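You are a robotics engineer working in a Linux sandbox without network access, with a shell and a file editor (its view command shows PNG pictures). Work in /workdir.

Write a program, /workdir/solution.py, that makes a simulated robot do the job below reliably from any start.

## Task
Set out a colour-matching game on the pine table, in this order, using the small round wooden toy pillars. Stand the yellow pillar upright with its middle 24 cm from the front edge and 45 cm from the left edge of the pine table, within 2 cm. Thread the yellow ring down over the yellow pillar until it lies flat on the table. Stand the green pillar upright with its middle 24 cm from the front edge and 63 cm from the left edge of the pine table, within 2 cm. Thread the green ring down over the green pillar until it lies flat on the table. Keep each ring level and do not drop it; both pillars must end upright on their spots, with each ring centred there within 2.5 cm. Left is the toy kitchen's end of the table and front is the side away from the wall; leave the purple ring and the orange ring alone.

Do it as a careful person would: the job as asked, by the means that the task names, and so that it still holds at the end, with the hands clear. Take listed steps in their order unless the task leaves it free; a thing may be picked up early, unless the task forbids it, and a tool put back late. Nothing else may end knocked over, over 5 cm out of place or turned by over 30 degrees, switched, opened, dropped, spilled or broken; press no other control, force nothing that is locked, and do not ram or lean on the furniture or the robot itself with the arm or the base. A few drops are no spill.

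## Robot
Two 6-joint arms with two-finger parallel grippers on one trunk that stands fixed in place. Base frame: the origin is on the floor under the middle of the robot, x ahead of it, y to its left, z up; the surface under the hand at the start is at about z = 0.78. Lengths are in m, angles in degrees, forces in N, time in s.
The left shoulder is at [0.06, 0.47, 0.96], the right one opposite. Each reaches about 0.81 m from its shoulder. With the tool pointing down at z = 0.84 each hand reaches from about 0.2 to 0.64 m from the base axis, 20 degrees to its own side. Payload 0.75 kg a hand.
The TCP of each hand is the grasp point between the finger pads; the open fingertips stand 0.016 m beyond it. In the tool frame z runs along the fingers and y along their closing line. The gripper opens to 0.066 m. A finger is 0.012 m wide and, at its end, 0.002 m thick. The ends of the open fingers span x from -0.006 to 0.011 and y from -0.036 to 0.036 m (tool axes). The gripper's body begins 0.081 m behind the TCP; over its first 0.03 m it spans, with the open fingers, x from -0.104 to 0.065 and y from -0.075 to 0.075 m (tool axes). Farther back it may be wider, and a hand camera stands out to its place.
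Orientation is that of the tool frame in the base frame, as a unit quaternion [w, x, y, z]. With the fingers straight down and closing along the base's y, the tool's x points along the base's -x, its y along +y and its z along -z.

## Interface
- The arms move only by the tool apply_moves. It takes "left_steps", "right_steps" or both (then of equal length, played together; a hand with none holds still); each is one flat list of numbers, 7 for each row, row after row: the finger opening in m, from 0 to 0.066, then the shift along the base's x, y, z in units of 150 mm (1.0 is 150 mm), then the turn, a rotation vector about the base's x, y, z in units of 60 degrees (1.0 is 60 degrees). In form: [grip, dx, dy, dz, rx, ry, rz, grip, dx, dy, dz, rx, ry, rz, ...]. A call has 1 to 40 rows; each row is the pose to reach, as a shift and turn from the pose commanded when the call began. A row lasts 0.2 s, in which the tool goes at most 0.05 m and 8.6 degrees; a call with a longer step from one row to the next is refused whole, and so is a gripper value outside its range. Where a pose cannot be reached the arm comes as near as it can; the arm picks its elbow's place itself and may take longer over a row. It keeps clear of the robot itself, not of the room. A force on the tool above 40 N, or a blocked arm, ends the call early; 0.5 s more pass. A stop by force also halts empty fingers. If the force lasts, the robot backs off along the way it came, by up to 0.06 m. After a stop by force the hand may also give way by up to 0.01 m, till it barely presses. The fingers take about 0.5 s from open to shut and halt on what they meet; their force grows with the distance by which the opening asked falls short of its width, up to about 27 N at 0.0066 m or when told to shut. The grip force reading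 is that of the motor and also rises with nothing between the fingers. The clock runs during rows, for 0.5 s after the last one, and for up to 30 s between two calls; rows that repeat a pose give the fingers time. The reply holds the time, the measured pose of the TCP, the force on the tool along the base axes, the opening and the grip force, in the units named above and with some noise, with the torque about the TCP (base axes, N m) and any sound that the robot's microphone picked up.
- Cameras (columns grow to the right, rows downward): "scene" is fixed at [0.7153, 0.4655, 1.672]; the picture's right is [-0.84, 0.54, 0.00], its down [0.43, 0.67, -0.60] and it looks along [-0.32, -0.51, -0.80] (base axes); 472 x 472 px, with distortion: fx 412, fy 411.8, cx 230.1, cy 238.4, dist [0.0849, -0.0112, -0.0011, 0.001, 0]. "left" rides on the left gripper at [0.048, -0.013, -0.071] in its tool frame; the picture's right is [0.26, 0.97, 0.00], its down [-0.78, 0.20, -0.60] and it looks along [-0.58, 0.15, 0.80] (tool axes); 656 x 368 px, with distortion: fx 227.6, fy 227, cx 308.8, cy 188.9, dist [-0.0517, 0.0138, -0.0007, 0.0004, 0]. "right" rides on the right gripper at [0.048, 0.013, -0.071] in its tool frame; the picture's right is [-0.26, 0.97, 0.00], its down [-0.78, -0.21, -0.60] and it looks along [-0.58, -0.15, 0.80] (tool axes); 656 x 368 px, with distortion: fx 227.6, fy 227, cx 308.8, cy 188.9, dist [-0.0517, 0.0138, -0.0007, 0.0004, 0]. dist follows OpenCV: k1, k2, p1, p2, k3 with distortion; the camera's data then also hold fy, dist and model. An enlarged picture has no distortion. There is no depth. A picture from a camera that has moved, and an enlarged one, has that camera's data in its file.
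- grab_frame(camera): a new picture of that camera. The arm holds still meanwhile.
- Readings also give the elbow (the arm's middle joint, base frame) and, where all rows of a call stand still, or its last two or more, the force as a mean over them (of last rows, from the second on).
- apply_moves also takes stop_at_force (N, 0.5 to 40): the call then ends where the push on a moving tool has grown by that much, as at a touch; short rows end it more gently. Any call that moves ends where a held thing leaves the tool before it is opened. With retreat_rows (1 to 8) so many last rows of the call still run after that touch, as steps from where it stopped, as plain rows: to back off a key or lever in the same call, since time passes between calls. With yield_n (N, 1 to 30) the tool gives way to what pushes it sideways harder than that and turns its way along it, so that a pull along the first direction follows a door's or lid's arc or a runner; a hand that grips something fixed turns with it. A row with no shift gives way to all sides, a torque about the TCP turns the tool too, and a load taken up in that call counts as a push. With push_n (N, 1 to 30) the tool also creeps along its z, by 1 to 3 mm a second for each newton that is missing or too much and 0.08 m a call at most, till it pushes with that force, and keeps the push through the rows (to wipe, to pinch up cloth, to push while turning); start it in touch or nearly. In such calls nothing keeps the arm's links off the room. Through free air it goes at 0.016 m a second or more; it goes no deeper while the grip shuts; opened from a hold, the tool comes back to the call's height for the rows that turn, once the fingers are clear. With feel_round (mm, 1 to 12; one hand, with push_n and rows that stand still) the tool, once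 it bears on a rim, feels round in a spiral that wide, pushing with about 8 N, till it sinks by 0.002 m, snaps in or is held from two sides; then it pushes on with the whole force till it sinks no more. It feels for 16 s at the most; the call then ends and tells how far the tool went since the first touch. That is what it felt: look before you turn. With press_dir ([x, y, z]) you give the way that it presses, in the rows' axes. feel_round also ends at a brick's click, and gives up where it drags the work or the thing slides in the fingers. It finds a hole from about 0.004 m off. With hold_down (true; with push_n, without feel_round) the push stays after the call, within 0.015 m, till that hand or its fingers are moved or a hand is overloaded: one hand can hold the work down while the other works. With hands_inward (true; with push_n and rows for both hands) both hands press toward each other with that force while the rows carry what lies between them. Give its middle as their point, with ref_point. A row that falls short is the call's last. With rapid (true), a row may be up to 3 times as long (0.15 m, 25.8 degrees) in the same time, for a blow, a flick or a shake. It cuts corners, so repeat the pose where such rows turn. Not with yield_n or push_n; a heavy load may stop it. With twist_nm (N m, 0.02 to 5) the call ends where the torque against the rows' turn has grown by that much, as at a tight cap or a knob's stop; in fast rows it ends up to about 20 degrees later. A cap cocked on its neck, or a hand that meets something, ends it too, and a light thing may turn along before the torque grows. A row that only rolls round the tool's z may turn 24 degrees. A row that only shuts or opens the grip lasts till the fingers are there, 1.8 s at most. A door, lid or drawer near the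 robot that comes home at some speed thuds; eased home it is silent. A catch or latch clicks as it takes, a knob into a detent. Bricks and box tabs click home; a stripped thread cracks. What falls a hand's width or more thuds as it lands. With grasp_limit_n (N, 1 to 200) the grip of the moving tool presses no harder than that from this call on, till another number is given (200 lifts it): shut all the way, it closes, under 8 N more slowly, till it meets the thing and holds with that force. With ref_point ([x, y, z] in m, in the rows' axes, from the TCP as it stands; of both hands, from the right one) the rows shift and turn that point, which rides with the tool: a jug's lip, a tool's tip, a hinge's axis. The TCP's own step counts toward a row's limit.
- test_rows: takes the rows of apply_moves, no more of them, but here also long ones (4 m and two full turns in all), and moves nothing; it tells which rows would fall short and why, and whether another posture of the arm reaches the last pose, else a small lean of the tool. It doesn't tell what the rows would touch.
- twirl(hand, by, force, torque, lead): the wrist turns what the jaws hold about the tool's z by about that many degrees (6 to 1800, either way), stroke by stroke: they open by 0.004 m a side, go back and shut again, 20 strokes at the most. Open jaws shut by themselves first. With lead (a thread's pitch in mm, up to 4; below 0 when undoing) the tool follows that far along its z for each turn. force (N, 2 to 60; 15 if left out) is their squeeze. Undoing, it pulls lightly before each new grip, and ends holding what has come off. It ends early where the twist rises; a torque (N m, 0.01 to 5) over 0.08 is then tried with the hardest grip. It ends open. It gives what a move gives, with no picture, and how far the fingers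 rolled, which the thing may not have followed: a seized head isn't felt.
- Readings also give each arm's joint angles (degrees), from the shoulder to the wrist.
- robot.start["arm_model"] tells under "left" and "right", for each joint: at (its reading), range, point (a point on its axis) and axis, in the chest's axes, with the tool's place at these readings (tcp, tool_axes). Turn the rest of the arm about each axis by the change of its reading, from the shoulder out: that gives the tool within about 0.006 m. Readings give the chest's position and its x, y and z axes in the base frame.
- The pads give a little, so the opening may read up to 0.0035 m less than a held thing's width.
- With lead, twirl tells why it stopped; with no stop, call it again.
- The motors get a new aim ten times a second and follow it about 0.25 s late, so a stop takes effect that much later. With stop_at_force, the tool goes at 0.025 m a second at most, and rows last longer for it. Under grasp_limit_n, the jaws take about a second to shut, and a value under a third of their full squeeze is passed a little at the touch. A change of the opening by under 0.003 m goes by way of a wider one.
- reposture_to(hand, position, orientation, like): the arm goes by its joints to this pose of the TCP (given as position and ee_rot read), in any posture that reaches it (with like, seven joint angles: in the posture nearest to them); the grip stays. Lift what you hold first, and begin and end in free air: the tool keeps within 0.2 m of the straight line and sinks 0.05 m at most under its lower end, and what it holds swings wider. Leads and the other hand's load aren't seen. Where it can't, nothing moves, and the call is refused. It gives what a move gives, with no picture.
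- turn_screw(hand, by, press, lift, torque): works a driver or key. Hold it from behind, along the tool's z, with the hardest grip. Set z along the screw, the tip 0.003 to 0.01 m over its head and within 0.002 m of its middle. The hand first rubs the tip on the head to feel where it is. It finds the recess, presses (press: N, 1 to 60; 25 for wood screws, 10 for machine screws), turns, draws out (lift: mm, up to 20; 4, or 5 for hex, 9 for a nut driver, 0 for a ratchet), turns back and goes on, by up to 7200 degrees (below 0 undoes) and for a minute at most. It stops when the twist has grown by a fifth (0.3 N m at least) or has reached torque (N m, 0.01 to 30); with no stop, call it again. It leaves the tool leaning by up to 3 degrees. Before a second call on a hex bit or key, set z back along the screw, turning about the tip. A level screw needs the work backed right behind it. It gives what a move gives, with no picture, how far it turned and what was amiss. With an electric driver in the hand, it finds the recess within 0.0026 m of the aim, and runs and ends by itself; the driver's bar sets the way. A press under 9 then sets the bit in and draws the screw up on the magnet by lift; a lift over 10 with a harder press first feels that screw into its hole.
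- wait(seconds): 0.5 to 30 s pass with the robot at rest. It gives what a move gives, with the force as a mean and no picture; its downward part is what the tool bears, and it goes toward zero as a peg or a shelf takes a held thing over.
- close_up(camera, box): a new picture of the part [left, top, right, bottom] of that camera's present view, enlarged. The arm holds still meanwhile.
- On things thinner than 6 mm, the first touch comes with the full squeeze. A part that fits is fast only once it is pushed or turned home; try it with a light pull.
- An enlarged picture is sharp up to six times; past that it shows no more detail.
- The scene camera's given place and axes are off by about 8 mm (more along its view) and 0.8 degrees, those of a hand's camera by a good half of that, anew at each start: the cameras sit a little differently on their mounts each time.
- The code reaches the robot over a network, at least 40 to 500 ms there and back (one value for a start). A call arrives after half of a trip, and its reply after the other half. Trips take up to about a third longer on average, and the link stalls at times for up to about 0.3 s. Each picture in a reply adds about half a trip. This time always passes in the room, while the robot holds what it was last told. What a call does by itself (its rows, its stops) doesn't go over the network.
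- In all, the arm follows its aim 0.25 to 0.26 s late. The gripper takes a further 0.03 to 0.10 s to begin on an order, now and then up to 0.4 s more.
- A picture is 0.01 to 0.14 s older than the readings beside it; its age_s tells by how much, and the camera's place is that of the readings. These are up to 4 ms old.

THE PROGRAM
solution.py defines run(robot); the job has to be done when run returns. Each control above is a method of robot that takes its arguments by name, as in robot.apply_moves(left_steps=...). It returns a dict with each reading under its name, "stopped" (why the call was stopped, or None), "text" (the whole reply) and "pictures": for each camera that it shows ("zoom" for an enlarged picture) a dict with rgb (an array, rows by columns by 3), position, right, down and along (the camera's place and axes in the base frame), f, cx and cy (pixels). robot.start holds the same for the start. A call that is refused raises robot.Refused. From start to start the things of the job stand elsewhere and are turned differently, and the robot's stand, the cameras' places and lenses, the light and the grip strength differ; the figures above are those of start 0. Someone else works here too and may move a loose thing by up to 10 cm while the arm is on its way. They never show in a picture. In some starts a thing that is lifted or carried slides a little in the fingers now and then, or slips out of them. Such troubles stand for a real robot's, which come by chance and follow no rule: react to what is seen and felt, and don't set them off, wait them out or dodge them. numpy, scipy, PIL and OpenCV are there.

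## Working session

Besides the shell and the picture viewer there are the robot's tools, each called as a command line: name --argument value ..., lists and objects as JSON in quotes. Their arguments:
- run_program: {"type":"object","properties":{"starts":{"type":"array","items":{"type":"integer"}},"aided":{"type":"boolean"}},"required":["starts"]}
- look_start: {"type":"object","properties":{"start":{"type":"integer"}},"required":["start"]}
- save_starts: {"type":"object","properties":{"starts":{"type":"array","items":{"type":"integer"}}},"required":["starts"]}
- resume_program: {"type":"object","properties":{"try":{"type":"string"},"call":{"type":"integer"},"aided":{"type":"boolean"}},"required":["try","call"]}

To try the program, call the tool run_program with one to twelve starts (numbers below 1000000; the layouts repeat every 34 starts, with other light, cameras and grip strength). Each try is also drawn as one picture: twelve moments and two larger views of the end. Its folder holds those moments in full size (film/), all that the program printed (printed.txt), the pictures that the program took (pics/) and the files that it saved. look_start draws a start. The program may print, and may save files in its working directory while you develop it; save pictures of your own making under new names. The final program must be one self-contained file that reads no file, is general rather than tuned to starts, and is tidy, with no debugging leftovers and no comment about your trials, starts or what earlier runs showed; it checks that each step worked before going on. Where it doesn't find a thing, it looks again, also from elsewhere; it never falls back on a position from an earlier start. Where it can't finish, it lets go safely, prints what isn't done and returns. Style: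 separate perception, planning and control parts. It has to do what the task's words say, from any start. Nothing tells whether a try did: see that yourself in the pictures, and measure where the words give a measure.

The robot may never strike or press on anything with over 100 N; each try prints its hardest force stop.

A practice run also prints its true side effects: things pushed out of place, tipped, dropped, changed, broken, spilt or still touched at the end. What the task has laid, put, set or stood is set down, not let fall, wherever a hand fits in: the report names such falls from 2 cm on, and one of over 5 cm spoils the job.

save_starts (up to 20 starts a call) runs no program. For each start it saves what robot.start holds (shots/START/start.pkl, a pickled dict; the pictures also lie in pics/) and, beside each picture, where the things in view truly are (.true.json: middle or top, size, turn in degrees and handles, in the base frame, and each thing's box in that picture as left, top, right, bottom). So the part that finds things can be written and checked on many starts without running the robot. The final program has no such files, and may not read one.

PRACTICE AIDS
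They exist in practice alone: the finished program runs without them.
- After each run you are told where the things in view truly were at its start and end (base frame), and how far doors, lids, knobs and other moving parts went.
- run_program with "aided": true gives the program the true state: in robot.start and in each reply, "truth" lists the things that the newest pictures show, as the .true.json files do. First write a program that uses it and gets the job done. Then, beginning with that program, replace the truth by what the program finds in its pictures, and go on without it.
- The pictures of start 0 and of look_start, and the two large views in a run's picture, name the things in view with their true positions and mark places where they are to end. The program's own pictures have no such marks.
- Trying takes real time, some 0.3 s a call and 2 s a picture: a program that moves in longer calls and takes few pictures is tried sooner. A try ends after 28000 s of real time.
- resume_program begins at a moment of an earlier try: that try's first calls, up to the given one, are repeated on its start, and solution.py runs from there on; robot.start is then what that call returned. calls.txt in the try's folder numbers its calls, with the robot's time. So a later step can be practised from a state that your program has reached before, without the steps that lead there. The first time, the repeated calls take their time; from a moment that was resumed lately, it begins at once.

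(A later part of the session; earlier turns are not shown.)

```bash
cd /workdir; ls; wc -l src/*.py; cat src/p0_head.py src/p1_perception.py
```

```text
__pycache__
a1.pkl
a1.py
a2.py
a3.py
a4.py
a5.py
b1.py
b2.py
b3.py
c1.py
dbg.py
devlib.py
kin.py
lab.py
montage.py
ov.py
pics
plot.py
runs
shots
show.sh
solution.py
src
start0
t1.py
t2.py
t3.py
t4.py
t5.py
t6.py
t7.py
view
vis.py
   72 src/p0_head.py
  364 src/p1_perception.py
  163 src/p2_estimation.py
  208 src/p3_planning.py
  161 src/p4_control.py
  297 src/p5_job.py
 1265 total
"""Colour-matching game: stand two pillars on their spots and thread a ring over each.

The file has five parts: perception (pictures to poses), estimation (a Kalman filter over the
arms' unread joint errors, the table's corner and the toys), planning (grips and routes),
control (moves that allow for the joints' friction) and the job itself.
Lengths are in metres and angles in degrees. A hand's pose is that of the point between its
fingertips, with the tool's axes.
"""
from collections import namedtuple

import cv2
import numpy as np
from scipy.spatial.transform import Rotation

UP = np.array([0.0, 0.0, 1.0])
TABLE_Z = 0.78
FROM_FRONT = 0.24
FROM_LEFT = {"yellow": 0.45, "green": 0.63}
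TIP = np.array([0.0, 0.0, 0.016])  # the fingertips' middle, seen from the TCP
OPEN = 0.066
BORE = 0.016  # radius of a ring's hole

Pose = namedtuple("Pose", "p R")
Place = namedtuple("Place", "centre axis")


class Setback(Exception):
    """A step did not work; the hands let go and the step is tried afresh."""


def norm(v):
    return np.linalg.norm(v, axis=-1)


def unit(v):
    return v / np.maximum(norm(v), 1e-12)[..., None]


def flat(v):
    return v * [1.0, 1.0, 0.0]


def turn(rotvec):
    return Rotation.from_rotvec(rotvec).as_matrix()


def rotvec_of(R):
    return Rotation.from_matrix(R).as_rotvec()


def angle(a, b):
    return np.degrees(np.arctan2(norm(np.cross(a, b)), a @ b))


def aligning(a, b):
    """The least rotation that takes direction a to direction b."""
    return turn(unit(np.cross(a, b)) * np.radians(angle(a, b)))


def heading(degrees):
    return np.array([np.cos(np.radians(degrees)), np.sin(np.radians(degrees)), 0.0])


def bearing(v):
    return np.degrees(np.arctan2(v[1], v[0]))


def nearest_rotation(columns):
    u, _, vt = np.linalg.svd(np.array(columns, float).T)
    return u @ vt


# ---------------------------------------------------------------------------------------------
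# Perception
# ---------------------------------------------------------------------------------------------

DBG = {}
NEAR = 0.015  # how far from its known place a toy is sought first

Sighting = namedtuple("Sighting", "centre axis covariance score")


def sight_lines(points, eye):
    """Points along the way from each of the points toward the eye."""
    steps = np.r_[0.001, np.arange(0.002, 0.13, 0.003)]
    return points[:, None] + unit(eye - points)[:, None] * steps[:, None]


class Fingers(namedtuple("Fingers", "width")):
    """Two wedge-shaped fingers, described from the middle of their tips."""

    TIP_HALF, TIP_THICK = 0.005, 0.0016
    FRONT, BACK, INNER, OUTER = 0.348, 0.193, 0.096, 0.453  # slopes of the four faces

    def hides(self, pose, points, eye, margin):
        x, y, z = np.moveaxis((sight_lines(points, eye) - pose.p) @ pose.R, -1, 0)
        y = np.abs(y) - self.width / 2
        return ((z < margin) & (x > -self.TIP_HALF + self.FRONT * z - margin)
                & (x < self.TIP_HALF - self.BACK * z + margin) & (y > -self.INNER * z - margin)
                & (y < self.TIP_THICK - self.OUTER * z + margin)).any(1)

    def edges(self):
        """Points on the edges of both fingertips, and the edges' directions there."""
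        points, along = [], []
        for side in (1, -1):
            front = np.array([-self.TIP_HALF, side * self.width / 2, 0])
            back = front + [2 * self.TIP_HALF, side * self.TIP_THICK, 0]
            for start, run in ((front, np.array([2 * self.TIP_HALF, 0, 0])),
                               (front, 0.025 * np.array([-self.FRONT, side * self.INNER, -1])),
                               (back, 0.025 * np.array([self.BACK, side * self.OUTER, -1]))):
                points.append(start + np.linspace(0.1, 0.9, 12)[:, None] * run)
                along.append(np.tile(unit(run), (12, 1)))
        return np.concatenate(points), np.concatenate(along)

    def hull(self):
        """Points on the fingers and on the underside of the hand's body."""
        points = [[x, side * (self.width / 2 + y), -h]
                  for h in np.arange(0, 0.08, 0.012) for side in (1, -1)
                  for x in (-self.TIP_HALF - self.FRONT * h, 0, self.TIP_HALF + self.BACK * h)
                  for y in (self.INNER * h, self.TIP_THICK + self.OUTER * h)]
        for xs, half, h in (((-0.02, 0.035), 0.075, 0.091), ((0.035, 0.068), 0.03, 0.084),
                            ((0.035, 0.068), 0.03, 0.12), ((-0.108, -0.03), 0.025, 0.111)):
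            points += [[x, y, -h] for x in np.linspace(*xs, 4) for y in np.linspace(-half, half, 7)]
        return np.array(points)


class Toy:
    """A round wooden toy: a pillar with bevelled ends, or a chamfered ring with a countersunk hole."""

    BEVEL, CHAMFER, COUNTERSINK = 0.001, 0.008, 0.004
    HUES = {"yellow": (38.0, 72.0, 6.0), "green": (80.0, 165.0, 30.0)}  # from, to, full contrast

    def __init__(self, colour, kind, radius, height):
        self.name = f"{colour} {kind}"
        self.colour, self.is_ring = colour, kind == "ring"
        self.radius, self.half = radius, height / 2
        circles = [(radius - self.BEVEL / 2, self.half - self.BEVEL / 2)]
        if self.is_ring:
            circles = [(radius, self.half - self.CHAMFER), (radius - self.CHAMFER, self.half),
                       (BORE + self.COUNTERSINK, self.half), (BORE, self.half - self.COUNTERSINK)]
        self.circles = [(r, side * z) for r, z in circles for side in (1, -1)]

    def hides(self, place, points, eye, margin=-1e-4):
        """Which of the points this toy, grown by the margin, hides from the eye."""
        d = sight_lines(points, eye) - place.centre
        z = d @ place.axis
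        r = norm(d - z[..., None] * place.axis)
        depth = self.half - np.abs(z)
        inside = (depth > -margin) & (r < self.radius + margin)
        inside &= r < self.radius + margin + depth - (self.CHAMFER if self.is_ring else self.BEVEL)
        if self.is_ring:
            inside &= r > BORE - margin + np.maximum(0, self.COUNTERSINK - depth)
        return inside.any(1)

    def edges(self, place, eye):
        """Points on the edges that the eye sees, and the edges' directions there."""
        centre, axis = place
        to_eye = eye - centre - axis * ((eye - centre) @ axis)
        a = unit(to_eye + 1e-9)
        b = np.cross(axis, a)
        phi = np.linspace(0, 2 * np.pi, 48, endpoint=False)[:, None]
        radial, tangent = np.cos(phi) * a + np.sin(phi) * b, np.cos(phi) * b - np.sin(phi) * a
        points = [centre + r * radial + z * axis for r, z in self.circles]
        along = [tangent] * len(points)
        if not self.is_ring and norm(to_eye) > 1.2 * self.radius:
            cos = self.radius / norm(to_eye)
            heights = np.linspace(-0.94, 0.94, 20)[:, None] * self.half
            for sin in (np.sqrt(1 - cos ** 2), -np.sqrt(1 - cos ** 2)):
                points.append(centre + self.radius * (cos * a + sin * b) + heights * axis)
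                along.append(np.tile(axis, (len(heights), 1)))
        points, along = np.concatenate(points), np.concatenate(along)
        seen = ~self.hides(place, points, eye)
        return points[seen], along[seen]

    def outline(self, centres, axis, eye):
        """For each centre, points round the toy's silhouette and their outward directions."""
        sight = unit(centres - eye)[:, None]
        across = unit(np.cross(axis, sight))
        away = np.cross(across, axis)
        phi = np.radians(np.arange(11.25, 360, 22.5))
        level = np.sign(np.cos(phi))
        if not self.is_ring:
            phi = np.r_[phi, np.radians([90] * 4 + [270] * 4)]
            level = np.r_[level, [-0.6, -0.2, 0.2, 0.6] * 2]
        radial = np.cos(phi)[:, None] * away + np.sin(phi)[:, None] * across
        rise = (-np.sign(sight @ axis) * level)[..., None] * axis
        rim = self.radius * radial + self.circles[0][1] * rise
        outward = unit(np.cross(np.cross(axis, radial), centres[:, None] + rim - eye))
        outward *= np.sign((outward * rim).sum(-1, keepdims=True))
        if self.is_ring:
            chamfer = self.CHAMFER * (rise - radial)
            rim += chamfer * ((chamfer * outward).sum(-1, keepdims=True) > 0)
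        return centres[:, None] + rim, outward


class View:
    """One picture, with the lens and the pose of the camera that took it."""

    def __init__(self, picture, pose):
        self.pose = pose
        self.rgb = cv2.GaussianBlur(picture["rgb"].astype(np.float32), (0, 0), 0.8)
        self.focal = np.array([picture["f"], picture.get("fy", picture["f"])], float)
        self.middle = np.array([picture["cx"], picture["cy"]], float)
        self.dist = np.array(picture.get("dist", np.zeros(5)), float)

    def project(self, points):
        d = (points - self.pose.p) @ self.pose.R
        x, y = (d[..., i] / np.maximum(d[..., 2], 1e-3) for i in (0, 1))
        k1, k2, p1, p2, _ = self.dist
        r2 = np.minimum(x * x + y * y, 5)
        k = 1 + k1 * r2 + k2 * r2 * r2
        return self.middle + self.focal * np.stack(
            [x * k + 2 * p1 * x * y + p2 * (r2 + 2 * x * x),
             y * k + 2 * p2 * x * y + p1 * (r2 + 2 * y * y)], -1)

    def shows(self, pixels):
        return ((pixels > 2) & (pixels < np.array(self.rgb.shape[1::-1]) - 3)).all(-1)

    def colours(self, pixels):
        count = pixels.size // 2
        block = np.resize(pixels.astype(np.float32), (count // 1000 + 1, 1000, 2))
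        found = cv2.remap(self.rgb, block, None, cv2.INTER_LINEAR, borderMode=cv2.BORDER_REPLICATE)
        return found.reshape(-1, 3)[:count].reshape(*pixels.shape[:-1], 3)

    def normals(self, points, along):
        t = unit(self.project(points + 1e-4 * along) - self.project(points))
        return np.c_[-t[:, 1], t[:, 0]]

    def pixel_size(self, point):
        return (point - self.pose.p) @ self.pose.R[:, 2] / self.focal[0]


def hue_of(rgb):
    r, g, b = np.moveaxis(rgb, -1, 0)
    return np.degrees(np.arctan2(np.sqrt(3) * (g - b), 2 * r - g - b))


def is_robot(rgb):
    """The robot is dark and without colour."""
    return (np.ptp(rgb, axis=-1) < 0.3 * rgb.max(-1) + 10) & (rgb.max(-1) < 120)


def woodiness(rgb):
    """High on the pine, lit or shaded, and low on the floor, the robot and most other things."""
    r, g, b = np.moveaxis(rgb, -1, 0)
    return (np.minimum(g, 2 * r - g) - b) / (rgb.max(-1) + 10)


def outline_scores(view, toy, centres, axis, covers, least):
    """For each centre, the share of the toy's outline that has its hue inside and another outside.

    covers are the (thing, place)s in the way; an outline of which less than the share least is in
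    sight scores less.
    """
    (low, high, contrast), gap = Toy.HUES[toy.colour], 0.003
    points, outward = toy.outline(centres, axis, view.pose.p)
    pixels = [view.project(points + side * gap * outward) for side in (-1, 1)]
    inner, outer = (view.colours(p) for p in pixels)
    usable = view.shows(pixels[0]) & view.shows(pixels[1]) & ~is_robot(inner) & ~is_robot(outer)
    for other, place in covers:
        usable &= ~other.hides(place, points[len(points) // 2], view.pose.p, gap)
    hue = hue_of(inner)
    step = hue - hue_of(outer)
    step = np.where(step < -25, -step, step)
    match = (hue > low) & (hue < high) & (np.ptp(inner, axis=-1) > 20)
    return (np.clip(step / contrast, 0, 1) * match * usable).mean(1) / np.maximum(usable.mean(1), least)


def least_share(span):
    """A toy that is sought far and wide must be in plain sight."""
    return 0.75 if span > NEAR else 0.25


def likely_centres(view, toy, guess, span, covers):
    """The best few centres on a level grid round the guessed place."""
    ticks = np.arange(-span, span + 1e-6, 0.003)
    grid = guess.centre + np.stack(np.meshgrid(ticks, ticks, [0.0]), -1).reshape(-1, 3)
    if span > NEAR:
        low, high, _ = Toy.HUES[toy.colour]
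        probes = (UP * toy.half + np.outer([1, -1], heading(0)) * (BORE + toy.radius) / 2) * toy.is_ring
        pixels = view.project(grid + probes[:, None])
        hue = hue_of(view.colours(pixels))
        from_above = unit(view.pose.p - grid)[:, 2] > 0.6
        grid, covers = grid[from_above & ((hue > low) & (hue < high) & view.shows(pixels)).any(0)], ()
    if not len(grid):
        return []
    scores = np.concatenate([outline_scores(view, toy, part, guess.axis, covers, least_share(span))
                             for part in np.array_split(grid, len(grid) // 5000 + 1)])
    found = []
    while len(found) < 3 and scores.max() > 0.45:
        near = norm(grid - grid[scores.argmax()])
        best = (near < 0.008) & (scores > scores.max() - 0.03)
        found.append((scores.max(), Place(grid[best].mean(0), guess.axis)))
        scores[near < 0.03] = 0
    return found


def find_edges(view, pixels, normals, reach):
    """The offset along each normal to the colour edge near by, its strength, and the colours passed."""
    offsets = np.arange(-reach - 1.5, reach + 1.51, 0.5)
    scan = pixels[:, None] + normals[:, None] * offsets[:, None]
    colours = view.colours(scan)
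    slope, offsets = norm(colours[:, 4:] - colours[:, :-4]), offsets[3:-3]
    before, at, after = slope[:, :-2], slope[:, 1:-1], slope[:, 2:]
    peaks = at * (at >= before) * (at >= after)
    pick = np.arange(len(scan)), (peaks * np.exp(-0.8 * (offsets / reach) ** 2)).argmax(1)
    bend = np.minimum(before[pick] - 2 * at[pick] + after[pick], -1e-3)
    offset = offsets[pick[1]] + 0.25 * np.clip((before[pick] - after[pick]) / bend, -1, 1)
    return offset, peaks[pick] * view.shows(scan).all(1), colours


def fit_rigid(view, points, pivot, normals, targets, weights, scale, prior):
    """Robust least squares for the shift and the turn about the pivot that put points on edges.

    prior is (stiffness, offset): the step is also drawn toward cancelling that offset.
    Returns the step, its information matrix and the points' remaining errors in pixels.
    """
    stiffness, offset = prior
    step = np.zeros(6)
    for _ in range(4):
        arms = (points - pivot) @ turn(step[3:]).T
        moved = pivot + step[:3] + arms
        pixels = view.project(moved)
        errors = ((pixels - targets) * normals).sum(1)
        slopes = np.stack([((view.project(moved + d) - pixels) * normals).sum(1)
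                           for d in 1e-5 * np.eye(3)], 1) / 1e-5
        jacobian = np.c_[slopes, np.cross(arms, slopes)]
        weighted = jacobian.T * weights / (1 + (errors / scale) ** 2)
        information = weighted @ jacobian + stiffness
        step -= np.linalg.solve(information, weighted @ errors + stiffness @ (step + offset))
    return step, information, errors


def fit_toy(view, toy, guess, covers, least, loose):
    """Refine a toy's place on its edges. A loose toy may be far from its guessed tilt and height."""
    centre, axis = guess
    size = view.pixel_size(centre)
    tilt, rise = (0.3, 0.02) if loose else (0.06, 0.008)
    stiffness = np.diag(1 / np.array([0.05, 0.05, rise, tilt, tilt, tilt]) ** 2)
    for grade in (7, 6, 5) * loose + (4, 4, 3, 2, 1.5, 1.5):
        reach = round(grade * max(1, 0.0006 / size))
        points, along = toy.edges(Place(centre, axis), view.pose.p)
        for other, place in covers:
            free = ~other.hides(place, points, view.pose.p, 0.0015)
            points, along = points[free], along[free]
        if len(points) < 20:
            return None
        pixels, normals = view.project(points), view.normals(points, along)
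        offsets, strength, colours = find_edges(view, pixels, normals, reach)
        weights = np.minimum(strength / 30, 1) ** 2 * (strength > 5) * ~is_robot(colours).any(1)
        strayed = np.r_[centre - guess.centre, np.cross(guess.axis, axis)]
        step, information, errors = fit_rigid(
            view, points, centre, normals, pixels + normals * offsets[:, None], weights,
            reach / 4, (stiffness, strayed))
        centre, axis = centre + step[:3], turn(step[3:]) @ axis
    support = ((np.abs(errors) < max(0.8, 0.0006 / size)) & (weights > 0)).sum()
    if support < max(70 if toy.is_ring else 25, 0.62 * (weights > 0).sum()):
        return None
    to_place = np.eye(6)
    to_place[3:, 3:] = np.cross(np.eye(3), axis).T
    noise = max(0.3, 0.0001 / size) ** 2 * support / 6
    covariance = noise * to_place @ np.linalg.inv(information) @ to_place.T
    covariance += np.diag([0.0002] * 3 + [0.003] * 3) ** 2
    score = outline_scores(view, toy, centre[None], axis, covers, least)[0]
    DBG[tuple(centre)] = (support, (weights > 0).sum(), len(points))
    return Sighting(centre, axis, covariance, score)


def find_toy(view, toy, guesses, span, covers=(), loose=False):
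    """The toy as seen within the span of one of the guessed places, or None."""
    candidates = [c for guess in guesses for c in likely_centres(view, toy, guess, span, covers)]
    places = [place for _, place in sorted(candidates, key=lambda c: -c[0])[:3]]
    fits = [fit_toy(view, toy, place, covers, least_share(span), loose) for place in places + guesses * loose]
    fits = [fit for fit in fits if fit and fit.score > (0.8 if span > NEAR else 0.55)]
    return max(fits, key=lambda fit: fit.score, default=None)


def find_table_edge(view, origin, outward, is_clear):
    """Two points on the table's edge that runs near the origin, or None.

    Scan lines cross the expected edge; each gives the innermost place where the pine ends,
    and the straight line that most of these places share is the edge.
    """
    along = np.cross(UP, outward)
    spots, depths = np.arange(-0.45, 0.45, 0.006), np.arange(-0.16, 0.20, 0.001)
    grid = origin + spots[:, None, None] * along + depths[:, None] * outward
    pixels = view.project(grid)
    colours = view.colours(pixels)
    sharp, broad = (np.roll(colours, -n, 1) - np.roll(colours, n, 1) for n in (2, 6))
    step = norm(sharp - broad / 3)
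    wood = cv2.blur(woodiness(colours), (7, 1))
    inner, outer = cv2.dilate(wood, np.ones((1, 80)), anchor=(79, 0)), np.roll(wood, -6, 1)
    usable = cv2.erode((view.shows(pixels) & is_clear(grid)).astype(np.uint8), np.ones((1, 19))) > 0
    ends = usable & (inner > 0.3) & (outer < np.minimum(inner - 0.12, 0.38))
    pine_beyond = np.cumsum(((wood > 0.45) & usable)[:, ::-1], 1)[:, ::-1]
    ends &= np.roll(pine_beyond, -6, 1) < 8
    ends &= (step > 14) & (step >= cv2.dilate(step, np.ones((1, 13))))
    ends[:, :22] = ends[:, -10:] = False
    lines = ends.any(1)
    s, d = spots[lines], depths[ends.argmax(1)[lines]]
    best = np.zeros(len(s), bool)
    for slope in np.arange(-0.15, 0.151, 0.01) if len(s) else ():
        together = np.abs(np.subtract.outer(d - slope * s, d - slope * s)) < 0.002
        best = max(best, together[together.sum(1).argmax()], key=np.sum)
    if best.sum() < 15:
        return None
    line, ends = np.polyfit(s[best], d[best], 1), np.percentile(s[best], [10, 90])
    return origin + ends[:, None] * along + np.polyval(line, ends)[:, None] * outward


def fit_camera_mount(view, width):
    """The camera's true pose in the tool's frame, from a view of the fingertips, or None."""
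    points, along = Fingers(width).edges()
    points = points + TIP
    normals = view.normals(points, along)
    ticks = np.arange(-0.016, 0.0161, 0.001)
    shifts = np.stack(np.meshgrid(ticks, ticks, ticks[::3]), -1).reshape(-1, 3) @ view.pose.R.T
    pixels = view.project(points + shifts[:, None])
    gap = 0.0007 / view.pixel_size(TIP) * normals
    step = norm(view.colours(pixels + gap) - view.colours(pixels - gap))
    votes = (step / (step + 40) * view.shows(pixels)).sum(1)
    shift, R = shifts[votes.argmax()], np.eye(3)
    stiffness = np.diag([1e2] * 3 + [4e4] * 3)
    for reach in (14, 8, 4, 3):
        moved = TIP + shift + (points - TIP) @ R.T
        pixels = view.project(moved)
        offsets, strength, _ = find_edges(view, pixels, normals, reach)
        step, _, errors = fit_rigid(view, moved, TIP + shift, normals,
                                    pixels + normals * offsets[:, None], strength > 25,
                                    reach / 3, (stiffness, np.r_[shift, rotvec_of(R)]))
        shift, R = shift + step[:3], turn(step[3:]) @ R
    if ((np.abs(errors) < 1) & (strength > 25)).reshape(2, -1).sum(1).min() < 16:
        return None
    return Pose(TIP + R.T @ (view.pose.p - TIP - shift), R.T @ view.pose.R)
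```

```bash
cd /workdir; cat src/p2_estimation.py src/p3_planning.py
```

```text
# ---------------------------------------------------------------------------------------------
# Estimation
# ---------------------------------------------------------------------------------------------

class Chain:
    """The kinematics of one arm."""

    JOINTS = [0, 1, 3, 4, 5, 6]

    def __init__(self, start, side):
        model = start["arm_model"][side]
        chest, axes = np.array(start["chest position"]), nearest_rotation(start["chest axes"])
        self.home, self.limits, points, directions = (
            np.array(model[key], float)[self.JOINTS] for key in ("at", "range", "point", "axis"))
        self.points, self.axes = chest + points @ axes.T, unit(directions) @ axes.T
        self.tool = Pose(chest + axes @ model["tcp"], axes @ nearest_rotation(model["tool_axes"]))
        self.shoulder = self.points[1]

    def _chain(self, q):
        R, shift, axes, points = np.eye(3), np.zeros(3), [], []
        for axis, point, joint in zip(self.axes, self.points,
                                      turn(self.axes * np.radians(q - self.home)[:, None])):
            axes.append(R @ axis)
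            points.append(R @ point + shift)
            shift, R = shift + R @ (point - joint @ point), R @ joint
        return Pose(R @ self.tool.p + shift, R @ self.tool.R), np.array(axes), np.array(points)

    def tcp(self, q):
        return self._chain(q)[0]

    def solve(self, goal, q):
        """The joint angles near q that put the TCP at the goal, or None."""
        for _ in range(40):
            pose, axes, points = self._chain(q)
            error = np.r_[goal.p - pose.p, rotvec_of(goal.R @ pose.R.T)]
            if np.abs(error).max() < 1e-5:
                return q
            jacobian = np.c_[np.cross(axes, pose.p - points), axes]
            step = np.degrees(np.linalg.solve(jacobian @ jacobian.T + 1e-5 * np.eye(6), jacobian @ error))
            q = np.clip(q + step * min(1, 20 / np.abs(step).max()), *self.limits.T)
        return None


class World:
    """A Kalman filter over all that the readings do not tell.

    Each joint has a fixed offset and a slack that changes as the arm moves. The table is known by
    its front left corner and its yaw, and each toy by the place of its middle.
    """

    OFFSET = np.array([1.0, 0.8, 1.0, 2.2, 1.8, 2.3])
    SLACK = np.array([0.15, 0.15, 0.25, 0.5, 0.5, 0.5])
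    SLACK_TRAVEL = 60.0
    TABLE = slice(24, 27)

    def __init__(self, chains, toys):
        self.chains = chains
        self.offset = {side: slice(12 * i, 12 * i + 6) for i, side in enumerate(chains)}
        self.slack = {side: slice(12 * i + 6, 12 * i + 12) for i, side in enumerate(chains)}
        self.slot = {toy: slice(27 + 2 * i, 29 + 2 * i) for i, toy in enumerate(toys)}
        self.x = np.r_[np.zeros(24), 0.22, 0.57, 0.0, np.zeros(2 * len(toys))]
        self.P = np.diag(np.r_[self.OFFSET, self.SLACK, self.OFFSET, self.SLACK, 0.1, 0.1, 2.0,
                               np.full(2 * len(toys), 0.1)] ** 2)
        self.axis = {}  # of each toy whose place is known
        self.edge_votes = {"front": 0, "left": 0}  # pictures that agree on each edge

    def joint_errors(self, side, x=None):
        x = self.x if x is None else x
        return x[self.offset[side]] + x[self.slack[side]]

    def tcp(self, side, q, x=None):
        return self.chains[side].tcp(q + self.joint_errors(side, x))

    def place(self, toy):
        axis = self.axis[toy]
        height = toy.half if abs(axis[2]) > 0.7 else toy.radius
        return Place(np.r_[self.x[self.slot[toy]], TABLE_Z + height], axis)

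    def table(self, x=None):
        """The table's front left corner and the outward directions of its front and left edge."""
        front, left, yaw = (self.x if x is None else x)[self.TABLE]
        return np.array([front, left, TABLE_Z]), {"front": heading(yaw + 180), "left": heading(yaw + 90)}

    def spot(self, colour):
        corner, outward = self.table()
        return corner - FROM_FRONT * outward["front"] - FROM_LEFT[colour] * outward["left"]

    def arm_moved(self, side, travel):
        kept, s = np.exp(-travel / self.SLACK_TRAVEL), self.slack[side]
        self.x[s] *= kept
        self.P[s] *= kept
        self.P[:, s] *= kept
        self.P[s, s] += np.diag(self.SLACK ** 2) * (1 - kept ** 2)

    def put(self, toy, place, spread=0.1):
        """Take the toy to be at this place, whatever was known of it before."""
        s = self.slot[toy]
        self.x[s], self.axis[toy] = place.centre[:2], place.axis
        self.P[s] = self.P[:, s] = 0
        self.P[s, s] = np.eye(2) * spread ** 2

    def forget(self, toy):
        self.axis.pop(toy, None)

    def _update(self, residual, covariance, gate):
        """An iterated filter step that drives the residual to zero; False if it is too unlikely."""
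        x = self.x
        for _ in range(2):
            r = residual(x)
            H = np.stack([residual(x + d) - r for d in 1e-5 * np.eye(len(x))], 1) / 1e-5
            surprise = H @ (x - self.x) - r
            weight = np.linalg.inv(H @ self.P @ H.T + covariance)
            gain = self.P @ H.T @ weight
            x = self.x + gain @ surprise
        if surprise @ weight @ surprise > gate:
            return False
        self.x, self.P = x, self.P - gain @ H @ self.P
        self.P = (self.P + self.P.T) / 2
        return True

    def see_toy(self, camera, toy, sighting):
        """Take in a toy that rests on the table; False if it does not seem to.

        camera gives the pose of the camera for a state of the filter.
        """
        eye = camera(self.x)
        centre, axis = (sighting.centre - eye.p) @ eye.R, sighting.axis @ eye.R
        upright = abs(sighting.axis[2]) > 0.7
        rows, height = ([0, 1, 2, 3, 4], toy.half) if upright else ([0, 1, 2, 5], toy.radius)
        covariance, s = sighting.covariance[np.ix_(rows, rows)], self.slot[toy]

        def residual(x):
            pose = camera(x)
            return np.r_[pose.p + pose.R @ centre - np.r_[x[s], TABLE_Z + height], pose.R @ axis][rows]

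        self.P[s, s] += np.eye(2) * 0.0002 ** 2
        if toy not in self.axis or not self._update(residual, covariance, 20):
            before = self.x.copy(), self.P.copy(), dict(self.axis)
            self.put(toy, sighting)
            if not self._update(residual, covariance, 30):
                self.x, self.P, self.axis = before
                return False
        self.axis[toy] = UP if upright else unit(flat(camera(self.x).R @ axis))
        return True

    def see_edge(self, camera, name, points):
        eye = camera(self.x)
        rays = (points - eye.p) @ eye.R

        def residual(x):
            pose, (corner, outward) = camera(x), self.table(x)
            d = rays @ pose.R.T
            return (pose.p + d * (TABLE_Z - pose.p[2]) / d[:, 2:] - corner) @ outward[name]

        covariance = np.diag(0.005 * norm(rays)) ** 2 + 0.0015 ** 2
        if self._update(residual, covariance, 11):
            self.edge_votes[name] += 1
        elif self.edge_votes[name] == 1:
            i = self.TABLE.start + list(self.edge_votes).index(name)
            self.P[i, i] += 0.1 ** 2
            self.edge_votes[name] = int(self._update(residual, covariance, 11))


# ---------------------------------------------------------------------------------------------
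# Planning
# ---------------------------------------------------------------------------------------------

# A way to hold a toy: the hand's pose about the toy's middle, the opening to come in with, and the
# least and the most opening that a good hold can have.
Grip = namedtuple("Grip", "pose opening widths")
# Upright cylinders to keep clear of: middles on the table, radii, and heights of their tops.
Obstacles = namedtuple("Obstacles", "middles radii tops")
Option = namedtuple("Option", "cost side pose grip")

TRAVEL_HEIGHT = 0.09
YAWS = np.arange(0, 360, 15)


def leaning(lean, back=heading(0)):
    """Tool axes with a level closing line, leaning toward the camera's side, which faces back."""
    sin, cos = np.sin(np.radians(lean)), np.cos(np.radians(lean))
    x, z = cos * back - sin * UP, -sin * back - cos * UP
    return np.array([x, np.cross(z, x), z]).T


def waist_grip(pillar, lean):
    """Round the middle of a pillar."""
    width = 2 * pillar.radius
    return Grip(Pose(np.zeros(3), leaning(lean)), width + 0.024, (width - 0.008, width + 0.003))


def chord_grip(ring, lean):
    """Across a ring's outside, short of its middle, so that the hole stays free."""
    chord = OPEN / 2 - 0.0025
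    back = np.sqrt(ring.radius ** 2 - chord ** 2) + 0.005
    height = 0.006 if ring.radius < 0.04 else 0.011
    return Grip(Pose(np.array([back, 0, height - ring.half]), leaning(lean)), OPEN, (0.040, 0.064))


def wall_grip(ring, lean):
    """Across a ring's wall, with one finger in the hole."""
    wall = ring.radius - BORE
    middle = np.array([0, BORE + wall / 2, 0.0])
    return Grip(Pose(middle, leaning(lean)), wall + 0.016, (wall - 0.007, wall + 0.006))


def shifted(pose, shift):
    return Pose(pose.p + shift, pose.R)


def backed_off(pose, height=TRAVEL_HEIGHT):
    """The pose drawn back along the fingers until their tips are at this height."""
    return shifted(pose, pose.R[:, 2] * min(0, (TABLE_Z + height - pose.p[2]) / pose.R[2, 2]))


def between(a, b, share):
    return Pose(a.p + (b.p - a.p) * share, turn(rotvec_of(b.R @ a.R.T) * share) @ a.R)


def clearance(points, obstacles):
    """The least distance from any of the points to any of the obstacles."""
    beside = norm(points[:, None, :2] - obstacles.middles[:, :2]) - obstacles.radii
    return np.maximum(beside, points[:, 2:] - obstacles.tops).min(initial=1.0)


def footprint(toy, centre):
    """Points round the underside of a toy."""
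    return centre - UP * toy.half + toy.radius * np.array([heading(a) for a in range(0, 360, 15)])


class Planner:
    """Chooses grips, carrying heights and free spots from what the world holds."""

    def __init__(self, world):
        self.world = world
        x, y = np.meshgrid(np.arange(0.15, 0.66, 0.008), np.arange(-0.5, 0.66, 0.008))
        self.cells = np.c_[x.ravel(), y.ravel(), np.full(x.size, TABLE_Z)]
        self.bare, self.covered = np.zeros((2, x.size), bool)

    def map_clutter(self, view, is_clear):
        """Note where a view shows bare pine, and where it shows something other than the toys."""
        pixels = view.project(self.cells)
        colours = view.colours(pixels)
        seen = view.shows(pixels) & is_clear(self.cells) & ~is_robot(colours)
        for toy in self.world.axis:
            place = self.world.place(toy)
            near = seen & (norm(self.cells - place.centre) < 0.14)
            seen[near] = ~toy.hides(place, self.cells[near], view.pose.p, 0.015)
        self.bare |= seen & (woodiness(colours) > 0.36)
        self.covered |= seen

    def on_table(self, points, margin):
        corner, outward = self.world.table()
        return np.all([(points - corner) @ out < -margin for out in outward.values()], 0)

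    def clutter(self, near, span):
        cells = self.cells[self.covered & ~self.bare & self.on_table(self.cells, 0.03)
                           & (norm(self.cells - near) < span)]
        return Obstacles(cells, np.full(len(cells), 0.005), np.full(len(cells), TABLE_Z + 0.04))

    def toys(self, *excepted):
        rows = []
        for toy in self.world.axis.keys() - set(excepted):
            centre, axis = self.world.place(toy)
            radius = toy.radius if axis[2] > 0.7 else np.hypot(toy.radius, toy.half)
            rows.append([*centre, radius, 2 * centre[2] - TABLE_Z])
        rows = np.reshape(rows, (-1, 5))
        return Obstacles(rows[:, :3], rows[:, 3], rows[:, 4])

    def strain(self, side, pose):
        """How awkward a pose is for an arm: 0 when easy, infinite when too near a limit."""
        chain = self.world.chains[side]
        wrist = pose.p - 0.216 * pose.R[:, 2] - chain.shoulder
        if norm(wrist) > 0.6:
            return np.inf
        swing = (bearing(pose.R[:, 0]) - bearing(-wrist) + 180) % 360 - 180
        sense = chain.axes[0, 2]
        q = chain.solve(shifted(pose, -pose.R @ TIP),
                        np.array([sense * bearing(wrist), 20, 70, 0, 90, -sense * swing]))
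        if q is None:
            return np.inf
        spare = min((q - chain.limits[:, 0]).min(), (chain.limits[:, 1] - q).min(),
                    q[2] - 18, q[4] - 18, 100 - abs(q[3]), 150 - abs(q[5]))
        return np.inf if spare < 3 else max(0, 1 - spare / 25) ** 2

    def best_yaw(self, side, grip, centre, excepted, yaws=YAWS, raised=TRAVEL_HEIGHT):
        """The best way to turn a grip about the upright through the centre, or None."""
        toys, clutter = self.toys(*excepted), self.clutter(centre, 0.15)
        hand, ranked = Fingers(grip.opening).hull(), []
        to_shoulder = flat(self.world.chains[side].shoulder - centre)
        for yaw in yaws:
            R = turn(UP * np.radians(yaw))
            pose = Pose(centre + R @ grip.pose.p, R @ grip.pose.R)
            points = pose.p + hand @ pose.R.T
            room = clearance(points, toys)
            if room > 0.005 and points[:, 2].min() > TABLE_Z + 0.001:
                cost = (angle(flat(pose.R[:, 0]), to_shoulder) / 70) ** 2 + 4 * max(0, 1 - room / 0.025) ** 2
                ranked.append((cost + 3 * (clearance(points, clutter) < 0.008), pose))
        best = None
        for cost, pose in sorted(ranked, key=lambda entry: entry[0]):
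            if best and cost >= best.cost:
                break
            cost += 2 * max(self.strain(side, pose), self.strain(side, backed_off(pose, raised)))
            if cost < (best.cost if best else np.inf):
                best = Option(cost, side, pose, grip)
        return best

    def pick(self, toy, grips, target, excepted=(), raised=TRAVEL_HEIGHT):
        """The best way for one hand to take a toy that it can also set down at the target."""
        centre, axis = self.world.place(toy)
        options = []
        for side in self.world.chains:
            for rank, grip in enumerate(grips):
                end, yaws = grip, YAWS
                if axis[2] < 0.7:
                    end, yaws = self.stood_up(grip), bearing(axis) + np.array([0, 180])
                take = self.best_yaw(side, grip, centre, (toy,), yaws)
                leave = take and self.best_yaw(side, end, target + UP * toy.half, (toy, *excepted),
                                               raised=raised)
                if leave:
                    options.append(take._replace(cost=take.cost + leave.cost + 0.4 * rank))
        return min(options, key=lambda option: option.cost, default=None)

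    @staticmethod
    def stood_up(grip):
        """The grip on a lying pillar once the hand has swung the pillar upright."""
        swing = turn(np.array([0, np.pi / 2, 0]) * np.sign(grip.pose.R[0, 2]))
        return grip._replace(pose=Pose(swing @ grip.pose.p, swing @ grip.pose.R))

    def carrying_height(self, toy, start, end, opening, offset):
        """The least lift at which the toy and the hand pass everything between two poses."""
        toys, clutter = self.toys(toy), self.clutter((start.p + end.p) / 2, 0.35)
        hand = Fingers(opening).hull()
        poses = [between(start, end, share) for share in np.linspace(0, 1, 14)]
        load = np.concatenate([footprint(toy, pose.p + pose.R @ offset) for pose in poses])
        points = np.concatenate([load] + [pose.p + hand @ pose.R.T for pose in poses])
        for lift in (0.012, 0.036, 0.046):
            if clearance(points + UP * lift, toys) > 0.008 and clearance(load + UP * lift, clutter) > 0.003:
                return lift
        return 0.072

    def free_spots(self, toy, near, avoid=()):
        """Spots with room for the toy, the nearest first, away from the given (point, distance)s."""
        spots = self.cells[::3]
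        spots = spots[self.on_table(spots, toy.radius + 0.015) & (norm(spots - near) < 0.25)]
        for point, distance in avoid:
            spots = spots[norm(flat(spots - point)) > distance]
        toys, clutter = self.toys(toy), self.clutter(near, 0.35)
        for spot in spots[np.argsort(norm(spots - near))]:
            if min(clearance(spot[None], toys) - 0.015, clearance(spot[None], clutter)) > toy.radius + 0.015:
                yield spot

    def two_handed(self, ring, pillar, start):
        """The best pair of facing chord grips to take a ring from the start down over a pillar."""
        end = flat(self.world.place(pillar).centre) + UP * start[2]
        choices = []
        for side in self.world.chains:
            options = []
            for yaw in np.arange(-45, 46, 15) + 90 * np.sign(self.world.chains[side].shoulder[1]):
                for lean in (30, 38):
                    grip = chord_grip(ring, lean)
                    take = self.best_yaw(side, grip, start, (ring,), [yaw])
                    leave = take and self.best_yaw(side, grip, end, (ring,), [yaw])
                    if leave:
                        options.append(take._replace(cost=take.cost + leave.cost + (lean - 30) / 20))
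            choices.append(options)
        pairs = [(a.cost + b.cost + (angle(flat(a.pose.R[:, 0]), -flat(b.pose.R[:, 0])) / 20) ** 2, a, b)
                 for a in choices[0] for b in choices[1]]
        return min(pairs, key=lambda pair: pair[0], default=None)
```

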